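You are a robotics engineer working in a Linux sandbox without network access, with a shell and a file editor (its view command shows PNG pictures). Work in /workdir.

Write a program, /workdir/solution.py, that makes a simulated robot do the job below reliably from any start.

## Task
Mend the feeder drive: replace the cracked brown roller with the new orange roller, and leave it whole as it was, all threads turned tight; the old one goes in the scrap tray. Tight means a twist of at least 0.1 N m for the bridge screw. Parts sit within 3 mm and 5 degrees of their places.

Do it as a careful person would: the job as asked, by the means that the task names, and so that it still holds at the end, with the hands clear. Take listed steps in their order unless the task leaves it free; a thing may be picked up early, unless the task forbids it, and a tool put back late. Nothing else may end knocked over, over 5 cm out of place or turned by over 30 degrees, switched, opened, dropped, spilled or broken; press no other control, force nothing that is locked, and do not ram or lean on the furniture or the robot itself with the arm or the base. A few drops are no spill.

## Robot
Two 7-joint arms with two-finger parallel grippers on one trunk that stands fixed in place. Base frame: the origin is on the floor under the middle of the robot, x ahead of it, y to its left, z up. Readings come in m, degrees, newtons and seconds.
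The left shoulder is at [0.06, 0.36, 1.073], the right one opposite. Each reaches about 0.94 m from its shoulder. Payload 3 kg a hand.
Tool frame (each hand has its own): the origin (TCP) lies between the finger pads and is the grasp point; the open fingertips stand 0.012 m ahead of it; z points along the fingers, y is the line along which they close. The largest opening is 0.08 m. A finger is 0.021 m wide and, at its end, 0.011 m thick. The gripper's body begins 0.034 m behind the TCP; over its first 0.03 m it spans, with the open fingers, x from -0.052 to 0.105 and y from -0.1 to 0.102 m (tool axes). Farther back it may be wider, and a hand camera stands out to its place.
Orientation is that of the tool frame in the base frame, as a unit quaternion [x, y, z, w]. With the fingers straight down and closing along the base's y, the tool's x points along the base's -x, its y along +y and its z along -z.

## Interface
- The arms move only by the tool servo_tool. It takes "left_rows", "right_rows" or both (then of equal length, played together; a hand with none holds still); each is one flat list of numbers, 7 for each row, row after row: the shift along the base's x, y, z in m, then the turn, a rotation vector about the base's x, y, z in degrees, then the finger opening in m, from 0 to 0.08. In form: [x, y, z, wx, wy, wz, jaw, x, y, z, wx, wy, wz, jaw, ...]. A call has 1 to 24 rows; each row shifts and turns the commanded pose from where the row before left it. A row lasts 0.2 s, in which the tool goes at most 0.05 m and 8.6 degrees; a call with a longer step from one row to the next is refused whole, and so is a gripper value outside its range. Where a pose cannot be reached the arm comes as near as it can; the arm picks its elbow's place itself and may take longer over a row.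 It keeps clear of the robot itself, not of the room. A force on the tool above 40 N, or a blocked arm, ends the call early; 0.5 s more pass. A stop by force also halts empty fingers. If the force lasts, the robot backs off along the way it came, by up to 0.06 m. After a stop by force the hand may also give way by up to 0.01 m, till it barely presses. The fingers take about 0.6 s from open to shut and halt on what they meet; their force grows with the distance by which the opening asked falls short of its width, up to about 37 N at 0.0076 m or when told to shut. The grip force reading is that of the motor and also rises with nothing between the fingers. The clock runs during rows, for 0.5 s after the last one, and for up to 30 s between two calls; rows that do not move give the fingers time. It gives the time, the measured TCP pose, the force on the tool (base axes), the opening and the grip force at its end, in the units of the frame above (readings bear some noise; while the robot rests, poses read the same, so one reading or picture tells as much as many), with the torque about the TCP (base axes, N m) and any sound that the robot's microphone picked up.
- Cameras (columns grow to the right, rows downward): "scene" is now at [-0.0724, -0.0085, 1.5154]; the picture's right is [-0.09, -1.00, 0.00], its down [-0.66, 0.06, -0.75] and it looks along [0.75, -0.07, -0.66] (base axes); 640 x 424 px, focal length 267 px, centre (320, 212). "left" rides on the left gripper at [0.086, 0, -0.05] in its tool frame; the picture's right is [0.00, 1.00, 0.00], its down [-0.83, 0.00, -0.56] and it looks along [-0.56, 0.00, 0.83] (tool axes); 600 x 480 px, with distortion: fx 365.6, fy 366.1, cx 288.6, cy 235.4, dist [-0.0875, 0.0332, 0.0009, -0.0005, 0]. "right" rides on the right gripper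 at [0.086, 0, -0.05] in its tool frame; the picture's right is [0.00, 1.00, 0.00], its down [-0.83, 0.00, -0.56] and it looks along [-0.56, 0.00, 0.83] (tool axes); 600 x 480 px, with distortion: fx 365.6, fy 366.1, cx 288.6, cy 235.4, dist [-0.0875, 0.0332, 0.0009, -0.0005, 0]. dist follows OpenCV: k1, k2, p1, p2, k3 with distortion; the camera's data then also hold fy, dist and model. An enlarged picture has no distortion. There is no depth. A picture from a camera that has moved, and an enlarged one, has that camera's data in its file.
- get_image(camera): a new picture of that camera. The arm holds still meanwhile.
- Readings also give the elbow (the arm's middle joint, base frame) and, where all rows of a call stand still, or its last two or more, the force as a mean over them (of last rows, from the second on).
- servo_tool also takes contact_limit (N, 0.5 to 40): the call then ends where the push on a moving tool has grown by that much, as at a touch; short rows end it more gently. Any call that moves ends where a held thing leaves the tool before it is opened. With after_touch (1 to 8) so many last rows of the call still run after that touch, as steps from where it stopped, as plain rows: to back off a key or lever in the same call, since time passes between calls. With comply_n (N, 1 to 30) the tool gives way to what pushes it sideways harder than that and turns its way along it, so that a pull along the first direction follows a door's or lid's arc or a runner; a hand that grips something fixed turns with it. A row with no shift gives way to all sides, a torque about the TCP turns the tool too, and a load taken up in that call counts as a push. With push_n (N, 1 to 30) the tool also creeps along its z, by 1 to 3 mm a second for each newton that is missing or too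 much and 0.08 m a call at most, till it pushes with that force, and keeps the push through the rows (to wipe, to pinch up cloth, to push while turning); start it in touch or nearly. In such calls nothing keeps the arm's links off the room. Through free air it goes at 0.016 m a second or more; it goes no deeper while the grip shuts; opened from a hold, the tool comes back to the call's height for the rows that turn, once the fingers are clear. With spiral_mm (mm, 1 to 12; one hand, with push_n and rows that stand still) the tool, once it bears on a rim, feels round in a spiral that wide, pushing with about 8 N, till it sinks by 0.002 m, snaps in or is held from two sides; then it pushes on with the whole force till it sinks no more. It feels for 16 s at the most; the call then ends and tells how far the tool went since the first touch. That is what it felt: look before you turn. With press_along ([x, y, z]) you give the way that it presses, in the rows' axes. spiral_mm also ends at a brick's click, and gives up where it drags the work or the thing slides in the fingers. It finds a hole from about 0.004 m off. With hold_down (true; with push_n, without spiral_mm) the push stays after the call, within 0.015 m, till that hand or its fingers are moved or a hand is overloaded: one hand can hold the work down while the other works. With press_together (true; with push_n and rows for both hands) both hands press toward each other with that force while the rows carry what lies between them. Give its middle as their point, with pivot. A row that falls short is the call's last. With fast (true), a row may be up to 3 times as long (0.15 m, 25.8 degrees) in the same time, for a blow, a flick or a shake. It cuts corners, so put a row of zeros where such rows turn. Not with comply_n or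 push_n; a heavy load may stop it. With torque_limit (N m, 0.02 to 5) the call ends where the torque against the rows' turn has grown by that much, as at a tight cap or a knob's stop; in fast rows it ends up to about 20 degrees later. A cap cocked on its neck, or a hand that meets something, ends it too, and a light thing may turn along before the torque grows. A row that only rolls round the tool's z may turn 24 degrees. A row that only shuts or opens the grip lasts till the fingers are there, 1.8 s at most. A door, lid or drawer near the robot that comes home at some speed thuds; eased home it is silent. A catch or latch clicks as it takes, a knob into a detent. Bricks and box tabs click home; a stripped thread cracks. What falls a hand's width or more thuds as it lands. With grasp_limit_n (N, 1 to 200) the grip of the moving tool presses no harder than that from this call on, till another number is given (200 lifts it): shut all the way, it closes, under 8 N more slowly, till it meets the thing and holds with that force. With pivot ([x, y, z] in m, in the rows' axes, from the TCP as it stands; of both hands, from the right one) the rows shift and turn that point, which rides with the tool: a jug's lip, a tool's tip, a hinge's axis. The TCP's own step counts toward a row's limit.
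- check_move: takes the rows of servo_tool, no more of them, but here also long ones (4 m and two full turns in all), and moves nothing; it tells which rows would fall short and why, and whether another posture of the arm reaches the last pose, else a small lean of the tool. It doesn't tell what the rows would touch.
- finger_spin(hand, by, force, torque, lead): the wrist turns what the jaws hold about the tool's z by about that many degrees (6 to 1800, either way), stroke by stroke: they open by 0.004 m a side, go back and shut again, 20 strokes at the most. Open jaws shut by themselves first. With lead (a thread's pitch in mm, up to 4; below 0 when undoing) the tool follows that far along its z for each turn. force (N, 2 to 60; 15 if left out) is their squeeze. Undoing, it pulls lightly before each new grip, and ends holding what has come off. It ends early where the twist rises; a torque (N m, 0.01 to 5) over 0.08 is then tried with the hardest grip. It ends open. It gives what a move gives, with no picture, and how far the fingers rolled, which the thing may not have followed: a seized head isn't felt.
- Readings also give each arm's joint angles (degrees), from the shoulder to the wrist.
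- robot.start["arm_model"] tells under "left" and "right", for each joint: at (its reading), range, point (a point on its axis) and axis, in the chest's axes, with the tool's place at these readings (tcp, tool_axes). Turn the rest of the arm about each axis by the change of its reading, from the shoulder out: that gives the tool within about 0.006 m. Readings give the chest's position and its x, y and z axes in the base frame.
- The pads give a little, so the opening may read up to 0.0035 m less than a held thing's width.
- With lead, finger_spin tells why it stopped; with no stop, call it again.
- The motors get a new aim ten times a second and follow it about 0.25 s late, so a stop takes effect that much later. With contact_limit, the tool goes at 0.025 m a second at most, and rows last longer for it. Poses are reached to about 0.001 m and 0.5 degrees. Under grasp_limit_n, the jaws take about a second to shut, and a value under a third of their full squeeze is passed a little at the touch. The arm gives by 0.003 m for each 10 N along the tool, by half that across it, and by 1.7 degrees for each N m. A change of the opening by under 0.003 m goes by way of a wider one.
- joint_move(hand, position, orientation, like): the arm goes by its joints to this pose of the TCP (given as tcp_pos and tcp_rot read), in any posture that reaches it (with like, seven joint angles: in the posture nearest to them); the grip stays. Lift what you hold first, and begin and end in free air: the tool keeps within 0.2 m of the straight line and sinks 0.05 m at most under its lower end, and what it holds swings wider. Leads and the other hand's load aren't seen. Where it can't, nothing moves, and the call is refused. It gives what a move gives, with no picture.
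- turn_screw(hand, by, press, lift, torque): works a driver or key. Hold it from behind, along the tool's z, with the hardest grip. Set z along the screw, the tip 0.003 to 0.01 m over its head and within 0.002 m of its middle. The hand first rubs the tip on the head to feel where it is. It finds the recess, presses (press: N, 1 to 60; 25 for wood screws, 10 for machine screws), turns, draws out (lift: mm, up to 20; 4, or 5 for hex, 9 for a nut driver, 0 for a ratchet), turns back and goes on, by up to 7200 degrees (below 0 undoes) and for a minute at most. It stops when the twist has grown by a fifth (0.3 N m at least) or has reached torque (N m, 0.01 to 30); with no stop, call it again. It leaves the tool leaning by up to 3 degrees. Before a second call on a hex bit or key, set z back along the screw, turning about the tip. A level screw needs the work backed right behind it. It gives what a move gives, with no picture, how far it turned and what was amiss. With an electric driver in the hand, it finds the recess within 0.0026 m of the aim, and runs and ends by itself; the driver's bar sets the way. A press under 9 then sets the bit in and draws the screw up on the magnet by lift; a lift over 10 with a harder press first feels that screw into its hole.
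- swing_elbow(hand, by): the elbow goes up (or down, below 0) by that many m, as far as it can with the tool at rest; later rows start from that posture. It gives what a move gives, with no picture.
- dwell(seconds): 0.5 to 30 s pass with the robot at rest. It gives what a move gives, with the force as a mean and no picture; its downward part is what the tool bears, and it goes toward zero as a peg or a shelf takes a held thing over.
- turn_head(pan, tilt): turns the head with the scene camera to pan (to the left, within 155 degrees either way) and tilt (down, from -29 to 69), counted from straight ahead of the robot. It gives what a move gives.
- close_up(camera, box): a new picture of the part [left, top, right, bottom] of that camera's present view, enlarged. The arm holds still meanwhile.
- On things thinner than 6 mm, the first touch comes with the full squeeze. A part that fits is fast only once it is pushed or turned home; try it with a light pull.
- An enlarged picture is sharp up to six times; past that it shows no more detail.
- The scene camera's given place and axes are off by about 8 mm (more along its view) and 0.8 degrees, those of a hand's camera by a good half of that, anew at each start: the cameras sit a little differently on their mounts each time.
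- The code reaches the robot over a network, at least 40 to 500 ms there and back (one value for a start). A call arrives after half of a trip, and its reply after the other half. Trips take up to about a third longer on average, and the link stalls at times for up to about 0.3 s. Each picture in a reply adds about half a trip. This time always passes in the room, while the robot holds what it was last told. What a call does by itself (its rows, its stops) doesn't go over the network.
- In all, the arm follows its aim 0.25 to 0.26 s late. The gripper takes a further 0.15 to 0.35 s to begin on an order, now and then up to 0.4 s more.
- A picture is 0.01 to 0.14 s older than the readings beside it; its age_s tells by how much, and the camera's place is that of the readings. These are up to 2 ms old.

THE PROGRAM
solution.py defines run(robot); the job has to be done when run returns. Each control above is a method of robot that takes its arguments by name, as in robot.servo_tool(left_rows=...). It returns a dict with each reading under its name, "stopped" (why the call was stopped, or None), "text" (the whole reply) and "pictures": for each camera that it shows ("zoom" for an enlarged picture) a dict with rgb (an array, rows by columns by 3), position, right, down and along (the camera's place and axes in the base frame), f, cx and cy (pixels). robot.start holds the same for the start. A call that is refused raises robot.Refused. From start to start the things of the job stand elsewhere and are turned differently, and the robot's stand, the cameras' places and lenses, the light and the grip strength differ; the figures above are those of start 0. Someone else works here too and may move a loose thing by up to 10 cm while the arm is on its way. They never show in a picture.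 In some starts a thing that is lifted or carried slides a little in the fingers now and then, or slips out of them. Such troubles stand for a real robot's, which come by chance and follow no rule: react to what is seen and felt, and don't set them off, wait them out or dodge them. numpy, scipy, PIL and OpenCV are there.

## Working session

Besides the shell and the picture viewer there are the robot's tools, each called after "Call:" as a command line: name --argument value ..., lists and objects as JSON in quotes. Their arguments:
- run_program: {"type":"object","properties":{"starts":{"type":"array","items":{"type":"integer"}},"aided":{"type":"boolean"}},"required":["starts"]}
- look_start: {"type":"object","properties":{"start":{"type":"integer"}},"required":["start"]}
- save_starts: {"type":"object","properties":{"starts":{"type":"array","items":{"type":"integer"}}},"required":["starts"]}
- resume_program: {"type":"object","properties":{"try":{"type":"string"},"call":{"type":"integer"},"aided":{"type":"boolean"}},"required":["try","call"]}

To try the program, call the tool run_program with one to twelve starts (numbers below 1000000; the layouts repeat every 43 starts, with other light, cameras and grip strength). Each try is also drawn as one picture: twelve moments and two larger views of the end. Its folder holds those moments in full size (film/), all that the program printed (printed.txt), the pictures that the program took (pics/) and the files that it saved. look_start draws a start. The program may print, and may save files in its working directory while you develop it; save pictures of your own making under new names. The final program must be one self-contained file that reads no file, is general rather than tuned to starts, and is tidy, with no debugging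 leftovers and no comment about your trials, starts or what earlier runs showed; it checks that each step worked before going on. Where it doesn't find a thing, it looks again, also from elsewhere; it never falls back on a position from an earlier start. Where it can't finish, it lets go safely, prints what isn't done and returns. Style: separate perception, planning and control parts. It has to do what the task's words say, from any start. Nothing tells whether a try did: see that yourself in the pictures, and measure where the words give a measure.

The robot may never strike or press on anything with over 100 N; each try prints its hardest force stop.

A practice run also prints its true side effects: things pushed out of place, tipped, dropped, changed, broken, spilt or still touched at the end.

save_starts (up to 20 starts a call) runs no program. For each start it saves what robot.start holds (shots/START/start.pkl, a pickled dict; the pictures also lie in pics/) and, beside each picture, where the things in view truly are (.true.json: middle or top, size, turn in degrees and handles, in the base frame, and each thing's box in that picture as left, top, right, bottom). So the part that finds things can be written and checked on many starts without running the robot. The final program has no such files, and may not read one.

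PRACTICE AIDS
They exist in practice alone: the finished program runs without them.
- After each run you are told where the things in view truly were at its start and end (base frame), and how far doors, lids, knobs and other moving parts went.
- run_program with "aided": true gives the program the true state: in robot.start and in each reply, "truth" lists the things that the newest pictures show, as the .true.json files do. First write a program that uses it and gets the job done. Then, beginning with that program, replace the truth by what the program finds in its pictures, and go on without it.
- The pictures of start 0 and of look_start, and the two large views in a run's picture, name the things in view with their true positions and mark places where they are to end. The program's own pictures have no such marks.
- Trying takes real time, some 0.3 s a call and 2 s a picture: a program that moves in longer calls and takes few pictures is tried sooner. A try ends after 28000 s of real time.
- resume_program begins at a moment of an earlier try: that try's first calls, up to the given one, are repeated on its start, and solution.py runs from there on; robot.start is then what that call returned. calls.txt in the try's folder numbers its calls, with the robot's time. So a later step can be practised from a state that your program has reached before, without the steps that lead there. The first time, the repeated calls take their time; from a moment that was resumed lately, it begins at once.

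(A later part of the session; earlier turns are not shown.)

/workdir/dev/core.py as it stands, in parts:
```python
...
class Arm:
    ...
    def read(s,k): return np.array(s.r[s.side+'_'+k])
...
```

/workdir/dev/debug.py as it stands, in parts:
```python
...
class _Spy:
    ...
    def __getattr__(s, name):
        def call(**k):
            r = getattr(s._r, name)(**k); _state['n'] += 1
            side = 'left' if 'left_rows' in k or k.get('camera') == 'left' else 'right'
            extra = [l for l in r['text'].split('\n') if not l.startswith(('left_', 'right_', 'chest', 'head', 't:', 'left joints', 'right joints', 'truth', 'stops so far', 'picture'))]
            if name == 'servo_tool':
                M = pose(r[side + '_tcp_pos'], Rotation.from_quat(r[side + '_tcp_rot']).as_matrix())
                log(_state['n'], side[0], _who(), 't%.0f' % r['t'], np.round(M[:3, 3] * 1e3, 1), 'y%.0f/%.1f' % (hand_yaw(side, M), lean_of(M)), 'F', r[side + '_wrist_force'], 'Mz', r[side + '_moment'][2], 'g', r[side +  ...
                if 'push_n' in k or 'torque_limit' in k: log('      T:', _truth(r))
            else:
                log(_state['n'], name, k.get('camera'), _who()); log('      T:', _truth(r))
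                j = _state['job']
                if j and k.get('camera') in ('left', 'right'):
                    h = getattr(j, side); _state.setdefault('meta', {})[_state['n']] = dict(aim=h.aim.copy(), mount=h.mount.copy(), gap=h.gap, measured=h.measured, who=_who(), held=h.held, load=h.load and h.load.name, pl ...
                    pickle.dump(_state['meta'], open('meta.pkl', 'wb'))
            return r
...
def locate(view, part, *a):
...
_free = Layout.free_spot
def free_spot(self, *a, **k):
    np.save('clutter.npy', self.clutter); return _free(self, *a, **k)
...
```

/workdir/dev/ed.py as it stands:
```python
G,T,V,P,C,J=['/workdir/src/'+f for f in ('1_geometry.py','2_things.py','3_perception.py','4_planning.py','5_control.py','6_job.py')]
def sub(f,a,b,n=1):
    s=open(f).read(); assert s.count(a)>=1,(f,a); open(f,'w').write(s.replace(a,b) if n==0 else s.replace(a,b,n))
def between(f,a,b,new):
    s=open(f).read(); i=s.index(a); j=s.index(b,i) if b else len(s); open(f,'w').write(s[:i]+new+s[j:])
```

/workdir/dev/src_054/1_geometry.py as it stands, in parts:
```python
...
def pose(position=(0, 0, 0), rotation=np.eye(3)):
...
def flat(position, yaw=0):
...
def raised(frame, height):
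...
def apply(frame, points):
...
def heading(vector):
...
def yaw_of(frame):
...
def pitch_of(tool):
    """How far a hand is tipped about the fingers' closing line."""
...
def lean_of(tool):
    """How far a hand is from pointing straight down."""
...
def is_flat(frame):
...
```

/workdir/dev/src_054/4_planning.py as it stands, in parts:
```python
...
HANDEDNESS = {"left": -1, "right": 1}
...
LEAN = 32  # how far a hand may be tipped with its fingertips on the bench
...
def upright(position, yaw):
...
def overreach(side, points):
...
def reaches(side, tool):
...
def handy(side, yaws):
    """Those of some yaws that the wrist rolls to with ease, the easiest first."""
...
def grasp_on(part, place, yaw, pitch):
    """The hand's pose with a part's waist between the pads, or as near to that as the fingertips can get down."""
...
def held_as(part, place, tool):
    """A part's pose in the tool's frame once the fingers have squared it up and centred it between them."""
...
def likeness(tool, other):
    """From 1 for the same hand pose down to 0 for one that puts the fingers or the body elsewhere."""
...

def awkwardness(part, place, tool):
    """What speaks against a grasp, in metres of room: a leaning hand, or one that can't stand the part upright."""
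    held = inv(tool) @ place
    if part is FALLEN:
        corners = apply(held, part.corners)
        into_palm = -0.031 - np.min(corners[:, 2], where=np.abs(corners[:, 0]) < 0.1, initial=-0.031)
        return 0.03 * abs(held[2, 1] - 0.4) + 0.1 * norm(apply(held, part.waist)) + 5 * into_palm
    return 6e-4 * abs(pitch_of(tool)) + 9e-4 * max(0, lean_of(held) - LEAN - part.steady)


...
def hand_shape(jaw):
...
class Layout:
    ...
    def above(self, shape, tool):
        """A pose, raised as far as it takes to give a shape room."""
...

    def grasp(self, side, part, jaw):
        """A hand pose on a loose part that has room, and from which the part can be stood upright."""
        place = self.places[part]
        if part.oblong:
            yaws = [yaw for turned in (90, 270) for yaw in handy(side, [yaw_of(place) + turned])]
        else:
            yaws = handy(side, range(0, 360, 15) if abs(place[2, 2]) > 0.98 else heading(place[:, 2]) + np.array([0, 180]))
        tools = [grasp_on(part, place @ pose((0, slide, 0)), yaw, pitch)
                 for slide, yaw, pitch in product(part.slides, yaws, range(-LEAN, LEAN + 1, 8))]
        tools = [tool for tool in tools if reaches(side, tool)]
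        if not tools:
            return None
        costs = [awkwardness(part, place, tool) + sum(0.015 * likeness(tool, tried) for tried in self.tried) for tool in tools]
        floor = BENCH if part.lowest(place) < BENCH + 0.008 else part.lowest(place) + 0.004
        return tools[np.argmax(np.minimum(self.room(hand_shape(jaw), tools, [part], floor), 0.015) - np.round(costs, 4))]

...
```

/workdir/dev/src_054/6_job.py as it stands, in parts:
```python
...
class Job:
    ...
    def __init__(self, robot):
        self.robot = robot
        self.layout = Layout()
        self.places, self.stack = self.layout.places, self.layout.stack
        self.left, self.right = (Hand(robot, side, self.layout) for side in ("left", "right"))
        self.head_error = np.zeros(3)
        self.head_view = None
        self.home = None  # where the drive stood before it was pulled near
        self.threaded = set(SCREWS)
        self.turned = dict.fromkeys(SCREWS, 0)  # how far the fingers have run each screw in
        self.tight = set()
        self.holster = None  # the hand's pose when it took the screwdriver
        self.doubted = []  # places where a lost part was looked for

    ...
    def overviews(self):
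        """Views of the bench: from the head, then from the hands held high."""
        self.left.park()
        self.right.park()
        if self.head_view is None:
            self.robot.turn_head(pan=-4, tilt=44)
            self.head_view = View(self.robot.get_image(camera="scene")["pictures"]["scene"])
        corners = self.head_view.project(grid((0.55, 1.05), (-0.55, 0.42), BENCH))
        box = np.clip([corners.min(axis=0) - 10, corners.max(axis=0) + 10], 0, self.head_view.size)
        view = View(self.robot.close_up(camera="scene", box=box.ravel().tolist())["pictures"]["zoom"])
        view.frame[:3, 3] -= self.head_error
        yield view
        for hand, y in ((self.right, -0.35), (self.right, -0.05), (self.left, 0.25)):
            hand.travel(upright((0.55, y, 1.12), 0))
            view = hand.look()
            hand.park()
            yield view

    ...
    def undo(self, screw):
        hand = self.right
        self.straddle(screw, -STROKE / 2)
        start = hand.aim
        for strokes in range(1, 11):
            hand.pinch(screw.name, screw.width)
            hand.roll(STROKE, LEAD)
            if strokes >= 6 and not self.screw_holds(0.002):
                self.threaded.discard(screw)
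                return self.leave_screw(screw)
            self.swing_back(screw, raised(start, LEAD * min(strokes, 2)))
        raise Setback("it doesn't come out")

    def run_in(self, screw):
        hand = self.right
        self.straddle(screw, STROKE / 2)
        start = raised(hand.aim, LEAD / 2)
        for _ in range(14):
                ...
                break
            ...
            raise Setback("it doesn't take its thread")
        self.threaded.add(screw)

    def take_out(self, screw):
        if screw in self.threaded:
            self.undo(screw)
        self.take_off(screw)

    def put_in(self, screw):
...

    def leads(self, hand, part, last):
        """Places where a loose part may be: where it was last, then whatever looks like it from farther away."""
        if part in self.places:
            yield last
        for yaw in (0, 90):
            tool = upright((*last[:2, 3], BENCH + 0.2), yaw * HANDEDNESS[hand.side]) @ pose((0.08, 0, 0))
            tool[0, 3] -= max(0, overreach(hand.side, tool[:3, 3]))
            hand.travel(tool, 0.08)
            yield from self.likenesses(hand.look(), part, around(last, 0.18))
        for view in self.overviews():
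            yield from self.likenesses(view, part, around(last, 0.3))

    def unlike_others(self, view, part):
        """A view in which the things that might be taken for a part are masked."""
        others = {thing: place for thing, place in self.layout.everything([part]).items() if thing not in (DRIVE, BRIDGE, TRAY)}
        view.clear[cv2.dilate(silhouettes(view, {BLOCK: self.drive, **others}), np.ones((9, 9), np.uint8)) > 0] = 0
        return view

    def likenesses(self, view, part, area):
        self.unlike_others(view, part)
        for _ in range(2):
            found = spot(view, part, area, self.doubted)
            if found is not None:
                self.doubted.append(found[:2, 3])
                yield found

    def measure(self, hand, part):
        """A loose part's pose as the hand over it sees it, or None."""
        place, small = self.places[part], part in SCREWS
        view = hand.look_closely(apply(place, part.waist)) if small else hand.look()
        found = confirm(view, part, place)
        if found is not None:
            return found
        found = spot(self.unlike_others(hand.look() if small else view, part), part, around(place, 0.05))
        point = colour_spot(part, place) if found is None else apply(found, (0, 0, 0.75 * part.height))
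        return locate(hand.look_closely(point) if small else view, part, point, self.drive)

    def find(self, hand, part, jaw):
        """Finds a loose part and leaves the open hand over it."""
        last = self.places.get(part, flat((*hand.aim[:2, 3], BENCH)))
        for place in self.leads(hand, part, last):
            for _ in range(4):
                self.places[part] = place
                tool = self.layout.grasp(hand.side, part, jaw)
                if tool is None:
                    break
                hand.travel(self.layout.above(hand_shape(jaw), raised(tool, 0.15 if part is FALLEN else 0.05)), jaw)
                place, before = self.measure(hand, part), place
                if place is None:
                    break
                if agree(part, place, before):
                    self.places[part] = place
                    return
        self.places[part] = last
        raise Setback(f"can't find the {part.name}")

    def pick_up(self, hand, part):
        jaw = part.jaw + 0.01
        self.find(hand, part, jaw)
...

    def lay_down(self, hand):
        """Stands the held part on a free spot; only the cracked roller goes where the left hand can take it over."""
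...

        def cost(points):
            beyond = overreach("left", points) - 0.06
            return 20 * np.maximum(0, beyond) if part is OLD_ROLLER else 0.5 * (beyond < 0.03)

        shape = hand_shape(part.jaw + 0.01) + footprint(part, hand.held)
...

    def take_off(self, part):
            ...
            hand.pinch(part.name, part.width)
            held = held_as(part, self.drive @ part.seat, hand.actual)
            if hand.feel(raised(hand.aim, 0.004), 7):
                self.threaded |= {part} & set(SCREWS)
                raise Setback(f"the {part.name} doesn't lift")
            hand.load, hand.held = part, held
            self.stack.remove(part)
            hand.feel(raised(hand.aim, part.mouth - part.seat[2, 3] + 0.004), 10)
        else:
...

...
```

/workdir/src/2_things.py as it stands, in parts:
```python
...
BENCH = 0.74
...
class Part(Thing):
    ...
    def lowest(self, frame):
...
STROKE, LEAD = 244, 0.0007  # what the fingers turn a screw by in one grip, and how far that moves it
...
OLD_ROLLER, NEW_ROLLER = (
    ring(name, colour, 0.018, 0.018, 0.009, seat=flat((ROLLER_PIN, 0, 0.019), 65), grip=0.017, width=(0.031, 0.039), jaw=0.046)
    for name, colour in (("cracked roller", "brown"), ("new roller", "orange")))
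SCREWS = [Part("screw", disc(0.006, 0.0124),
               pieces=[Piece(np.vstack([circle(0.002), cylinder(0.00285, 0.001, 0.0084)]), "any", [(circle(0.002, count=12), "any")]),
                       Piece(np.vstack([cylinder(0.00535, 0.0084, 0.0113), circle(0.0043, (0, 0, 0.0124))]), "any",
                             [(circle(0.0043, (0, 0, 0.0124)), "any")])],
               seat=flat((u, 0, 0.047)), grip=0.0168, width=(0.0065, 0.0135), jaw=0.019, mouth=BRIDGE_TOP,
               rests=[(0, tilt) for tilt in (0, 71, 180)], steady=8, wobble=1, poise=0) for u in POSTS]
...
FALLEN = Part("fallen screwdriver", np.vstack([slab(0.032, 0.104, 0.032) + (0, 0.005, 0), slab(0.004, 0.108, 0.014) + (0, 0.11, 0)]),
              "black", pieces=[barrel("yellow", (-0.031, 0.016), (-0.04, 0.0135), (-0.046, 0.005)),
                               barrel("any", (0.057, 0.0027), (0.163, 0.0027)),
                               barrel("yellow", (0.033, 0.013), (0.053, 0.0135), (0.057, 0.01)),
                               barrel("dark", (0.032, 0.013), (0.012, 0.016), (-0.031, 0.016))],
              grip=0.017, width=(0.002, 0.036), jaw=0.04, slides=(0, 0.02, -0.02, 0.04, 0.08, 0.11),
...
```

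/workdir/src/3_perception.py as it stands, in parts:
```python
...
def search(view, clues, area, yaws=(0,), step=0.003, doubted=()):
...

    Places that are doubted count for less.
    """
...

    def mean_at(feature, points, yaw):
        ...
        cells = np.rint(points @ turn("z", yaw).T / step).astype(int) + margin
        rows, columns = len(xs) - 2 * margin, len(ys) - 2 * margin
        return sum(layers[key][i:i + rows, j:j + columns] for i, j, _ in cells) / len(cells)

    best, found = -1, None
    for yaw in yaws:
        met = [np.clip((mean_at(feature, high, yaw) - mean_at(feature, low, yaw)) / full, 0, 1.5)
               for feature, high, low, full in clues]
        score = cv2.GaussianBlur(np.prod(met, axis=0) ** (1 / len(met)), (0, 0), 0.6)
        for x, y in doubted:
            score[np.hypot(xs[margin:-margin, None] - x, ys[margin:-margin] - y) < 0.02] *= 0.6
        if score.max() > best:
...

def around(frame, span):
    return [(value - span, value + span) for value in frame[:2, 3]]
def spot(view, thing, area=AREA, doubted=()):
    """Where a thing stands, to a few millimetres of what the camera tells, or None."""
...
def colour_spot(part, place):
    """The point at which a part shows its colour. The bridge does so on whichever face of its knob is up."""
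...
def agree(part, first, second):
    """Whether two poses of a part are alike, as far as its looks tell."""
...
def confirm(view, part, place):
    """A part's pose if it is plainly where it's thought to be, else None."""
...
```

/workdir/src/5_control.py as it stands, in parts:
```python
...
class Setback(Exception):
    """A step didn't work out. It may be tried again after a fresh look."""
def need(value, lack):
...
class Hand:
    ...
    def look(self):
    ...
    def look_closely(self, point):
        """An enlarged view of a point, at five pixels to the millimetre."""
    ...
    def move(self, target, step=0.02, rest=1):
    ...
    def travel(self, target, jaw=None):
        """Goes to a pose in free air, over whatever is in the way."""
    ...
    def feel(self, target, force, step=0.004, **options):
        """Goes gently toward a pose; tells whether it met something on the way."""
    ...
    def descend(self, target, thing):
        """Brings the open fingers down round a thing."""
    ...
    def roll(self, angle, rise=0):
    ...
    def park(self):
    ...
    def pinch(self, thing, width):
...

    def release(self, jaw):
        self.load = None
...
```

```bash
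cd /workdir; cat > /tmp/p.py <<'E'
exec(open('/workdir/dev/ed.py').read())
# search: unweighted score
sub(V,'''    best, found = -1, None
    for yaw in yaws:''','''    weight = np.ones((len(xs) - 2 * margin, len(ys) - 2 * margin))
    for x, y in doubted:
        weight[np.hypot(xs[margin:-margin, None] - x, ys[margin:-margin] - y) < 0.015] *= 0.6
    results = []
    for yaw in yaws:''')
between(V,'        for x, y in doubted:\n            score[','def around','''        i, j = np.unravel_index((score * weight).argmax(), score.shape)
        results.append((score[i, j] * weight[i, j], flat((xs[i + margin], ys[j + margin], BENCH), yaw), score[i, j]))
    return max(results, key=lambda result: result[0])[1:]


''')
sub(V,'''        rows, columns = len(xs) - 2 * margin, len(ys) - 2 * margin
''','''        rows, columns = weight.shape
''')
sub(V,"Places that are doubted count for less.","Places that are doubted come later.")
sub(V,"score = cv2.GaussianBlur(np.prod(met, axis=0) ** (1 / len(met)), (0, 0), 0.6)","score = cv2.GaussianBlur(np.prod(met, axis=0) ** (1 / len(met)), (0, 0), 0.6)")

between(P,'    def grasp(self','    def free_spot','''    def grasp(self, side, part, jaw, shunned=()):
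        """A hand pose on a loose part that has room and, if it can be, one from which the part can be stood upright."""
        place = self.places[part]
        if part.oblong:
            yaws = handy(side, yaw_of(place) + np.array([90, 270]))
        else:
            yaws = handy(side, np.arange(0, 360, 15) + (0 if is_flat(place) else heading(place[:, 2])))
        tools = [grasp_on(part, place @ pose((0, slide, 0)), yaw, pitch)
                 for slide, yaw, pitch in product(part.slides, yaws, range(-LEAN, LEAN + 1, 8))]
        if part in SCREWS:
            tools += [grasp_on(part, place, yaw, 0) @ pose((x, 0, 0)) for yaw in yaws for x in (-0.006, 0.006)]
        tools = [tool for tool in tools if reaches(side, tool)]
        if not tools:
            return None
        costs = [awkwardness(part, place, tool) + 0.015 * likeness(tool, self.tried) + 0.06 * likeness(tool, shunned) for tool in tools]
        floor = BENCH if part.lowest(place) < BENCH + 0.008 else part.lowest(place) + 0.004
        room = self.room(hand_shape(jaw), tools, [part], floor)
        return tools[np.argmax(np.minimum(room, 0.015) + 4 * np.minimum(room, 0) - np.round(costs, 4))]

    def cramped(self, side, points):
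        """What speaks against some spots for a part that the hand may have to lean over from any side."""
        room = self.room([(0, 0, 0, 0)], [pose(point) for point in points])
        return 2 * np.maximum(0, 0.12 - room) + 2 * np.maximum(0, overreach(side, points) + 0.1)

''')
between(P,'def likeness','def awkwardness','''def likeness(tool, others):
    """Counts the hand poses that are like one, from 1 for the same down to 0 where the fingers or the body are elsewhere."""
    body = [(0, 0, 0), (0, 0.05, -0.05)]
    return sum(max(0, 1 - norm(apply(tool, body) - apply(other, body)) / 0.03) for other in others)


''')
sub(P,'''    return 6e-4 * abs(pitch_of(tool)) + 9e-4 * max(0, lean_of(held) - LEAN - part.steady)
''','''    askew = 0.02 * abs(held[1, 2]) + 0.5 * abs(apply(held, part.waist)[0])
    return askew + 6e-4 * abs(pitch_of(tool)) + 0.0013 * max(0, lean_of(held) - LEAN - part.steady)
''')
sub(P,"a leaning hand, or one that can't stand the part upright.","a leaning hand, or one that can't stand the part upright.")

between(J,'    def leads','    def unlike_others','''    def leads(self, hand, part, last):
        """Places where a loose part may be: where it was last, then whatever looks like it from all sides and from afar."""
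        if part in self.places:
            yield last
        for yaw in (0, 90, -60, 170):
            tool = upright((*last[:2, 3], BENCH + 0.2), yaw * HANDEDNESS[hand.side]) @ pose((0.08, 0, 0))
            tool[0, 3] -= max(0, overreach(hand.side, tool[:3, 3]))
            hand.travel(self.layout.above(hand_shape(0.08), tool), 0.08)
            places = self.likenesses(hand.look(), part, around(last, 0.16))
            if part in SCREWS:
                places = [self.examine(hand, part, apply(place, part.waist)) for place in places]
            yield from (place for place in places if place is not None)
        if part not in SCREWS:
            for view in self.overviews():
                yield from self.likenesses(view, part, around(last, 0.3))

''')
between(J,'    def likenesses','    def lay_down','''    def likenesses(self, view, part, area):
        places = []
        self.unlike_others(view, part)
        for _ in range(6 if part in SCREWS else 2):
            found = spot(view, part, area, self.doubted)
            if found is not None and all(norm(found - place) > 0.01 for place in places):
                self.doubted.append(found[:2, 3])
                places.append(found)
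        return places

    def examine(self, hand, part, point):
        return locate(hand.look_closely(point), part, point, self.drive)

    def measure(self, hand, part):
        """A loose part's pose as the hand over it sees it, or None."""
        place, small = self.places[part], part in SCREWS
        view = hand.look_closely(apply(place, part.waist)) if small else hand.look()
        found = confirm(view, part, place)
        if found is not None:
            return found
        found = spot(self.unlike_others(hand.look() if small else view, part), part, around(place, 0.03 if small else 0.05))
        point = colour_spot(part, place) if found is None else apply(found, (0, 0, 0.75 * part.height))
        return self.examine(hand, part, point) if small else locate(view, part, point, self.drive)

    def close_in(self, hand, part, jaw):
        """Looks at a part from where it would be gripped, or else from another side. Tells whether two looks agreed."""
        blind = []
        for _ in range(5):
            tool = self.layout.grasp(hand.side, part, jaw, blind)
            if tool is None or len(blind) > 1:
                break
            hand.travel(self.layout.above(hand_shape(jaw), raised(tool, 0.15 if part is FALLEN else 0.05)), jaw)
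            before, found = self.places[part], self.measure(hand, part)
            if found is None:
                blind.append(tool)
                continue
            self.places[part] = found
            if agree(part, found, before):
                return True
        return False

    def find(self, hand, part, jaw):
        """Finds a loose part and leaves the open hand over it."""
        last = self.places.get(part, flat((*hand.aim[:2, 3], BENCH)))
        for self.places[part] in self.leads(hand, part, last):
            if self.close_in(hand, part, jaw):
                return
        self.places[part] = last
        raise Setback(f"can't find the {part.name}")

    def pick_up(self, hand, part):
        jaw = part.jaw + 0.01
        self.find(hand, part, jaw)
        place, tool = self.places[part], need(self.layout.grasp(hand.side, part, jaw), f"the {part.name} is out of reach")
        self.layout.tried.append(tool)
        hand.travel(self.layout.above(hand_shape(jaw), raised(tool, 0.025)))
        hand.descend(tool, part)
        hand.pinch(part.name, part.width if is_flat(place) else (0.002, jaw))
        hand.lift(part, held_as(part, place, hand.actual))
        del self.places[part]
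        self.doubted, self.layout.tried = [], []
        hand.move(raised(hand.aim, 0.008), 0.01, rest=0)

''')
sub(J,'''            return 20 * np.maximum(0, beyond) if part is OLD_ROLLER else 0.5 * (beyond < 0.03)
''','''            unsteady = part in SCREWS or lean_of(hand.held) > 4
            return (20 * np.maximum(0, beyond) if part is OLD_ROLLER else 0.5 * (beyond < 0.03)) + \\
                unsteady * self.layout.cramped(hand.side, points)
''')
sub(J,'''            held = held_as(part, self.drive @ part.seat, hand.actual)
            if hand.feel(raised(hand.aim, 0.004), 7):
                self.threaded |= {part} & set(SCREWS)
                raise Setback(f"the {part.name} doesn't lift")
            hand.load, hand.held = part, held
            self.stack.remove(part)
''','''            hand.lift(part, held_as(part, self.drive @ part.seat, hand.actual))
            self.stack.remove(part)
''')
sub(J,'''        if screw in self.threaded:
            self.undo(screw)
        self.take_off(screw)
''','''        if screw in self.stack:
            self.undo(screw)
        self.take_off(screw)
''')
sub(J,'''                self.threaded.discard(screw)
''','')
sub(J,'''        self.threaded.add(screw)
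''','')
sub(J,'''        self.threaded = set(SCREWS)
''','')
sub(J,'''        self.turned = dict.fromkeys(SCREWS, 0)  # how far the fingers have run each screw in
''','''        self.turned = dict.fromkeys(SCREWS, 6 * STROKE)  # how far each screw is known to be run in
''')
sub(J,'''        for strokes in range(1, 11):
            hand.pinch(screw.name, screw.width)
            hand.roll(STROKE, LEAD)
            if strokes >= 6 and not''','''        for strokes in range(1, 11):
            hand.pinch(screw.name, screw.width)
            hand.roll(STROKE, LEAD)
            self.turned[screw] = max(0, self.turned[screw] - STROKE)
            if not self.turned[screw] and not''')
sub(C,'''    def release(self''','''    def lift(self, thing, held):
        """Takes up what has been pinched, unless it holds fast."""
        if self.feel(raised(self.aim, 0.004), 7):
            raise Setback(f"the {thing.name} doesn't lift")
        self.load, self.held = thing, held

    def release(self''')
sub(J,'''        for hand, y in ((self.right, -0.35), (self.right, -0.05), (self.left, 0.25)):
''','''        for hand, y in ((self.right, -0.35), (self.right, -0.05), (self.left, 0.25)):
            (self.left if hand is self.right else self.right).park()
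''')
E
python3 /tmp/p.py; python3 - <<'E'
s=open('/workdir/dev/debug.py').read()
s=s.replace("'g', r[side + '_finger_gap'],","'g', r[side + '_finger_gap'], 'j%.0f,%.0f,%.0f' % tuple(r[side + '_joint angles'][:3]),")
open('/workdir/dev/debug.py','w').write(s)
E
grep -n "threaded" src/*.py; sed -n '/def undo/,/def take_out/p' src/6_job.py
```

```text
    def undo(self, screw):
        hand = self.right
        self.straddle(screw, -STROKE / 2)
        start = hand.aim
        for strokes in range(1, 11):
            hand.pinch(screw.name, screw.width)
            hand.roll(STROKE, LEAD)
            self.turned[screw] = max(0, self.turned[screw] - STROKE)
            if not self.turned[screw] and not self.screw_holds(0.002):
                return self.leave_screw(screw)
            self.swing_back(screw, raised(start, LEAD * min(strokes, 2)))
        raise Setback("it doesn't come out")

    def run_in(self, screw):
        hand = self.right
        self.straddle(screw, STROKE / 2)
        start = raised(hand.aim, LEAD / 2)
        for _ in range(14):
            self.swing_back(screw, raised(start, LEAD * np.clip((THREAD - self.turned[screw]) / STROKE, 0, 2)))
            hand.pinch(screw.name, screw.width)
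            hand.play(hand.rows_to_roll(-STROKE, -LEAD), torque_limit=0.11)
            stroke = hand_yaw("right", start) - hand.yaw
            self.turned[screw] += stroke
            if self.turned[screw] > THREAD + 700 or (self.turned[screw] > THREAD and stroke < 100):
                break
        holds = self.screw_holds(0.004)
        self.leave_screw(screw)
        if not holds:
            self.turned[screw] = 0
            raise Setback("it doesn't take its thread")

    def take_out(self, screw):
```

```bash
cd /workdir; ls; ls dev | head -120; wc -l src/*
```

```text
__pycache__
dev
m.png
m1.png
m2.png
mont.py
o.txt
pics
reach.py
runs
shots
solution.py
src
start0
truth20.txt
G.sh
L.sh
M.py
S.py
T.sh
b.sh
core.py
data.py
debug.py
e1.py
e2.py
e3.py
e40.py
e5.py
ed.py
fingers.pkl
last.sh
lib.py
log.txt
mk_screws.py
run17.py
screws.pkl
src_039
src_044
src_052
src_054
t1.py
t10.py
t11.py
t12.py
t13.py
t14.py
t15.py
t16.py
t17.py
t18.py
t2.py
t20.py
t21.py
t22.py
t23.py
t24.py
t25.py
t26.py
t27.py
t28.py
t29.py
t3.py
t30.py
t4.py
t40.py
t41.py
t42.py
t43.py
t44.py
t45.py
t46.py
t47.py
t5.py
t6.py
t7.py
t8.py
t9.py
vis.py
x.sh
xlib.py
  103 src/1_geometry.py
  130 src/2_things.py
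  480 src/3_perception.py
  272 src/4_planning.py
  197 src/5_control.py
  557 src/6_job.py
 1739 total
```

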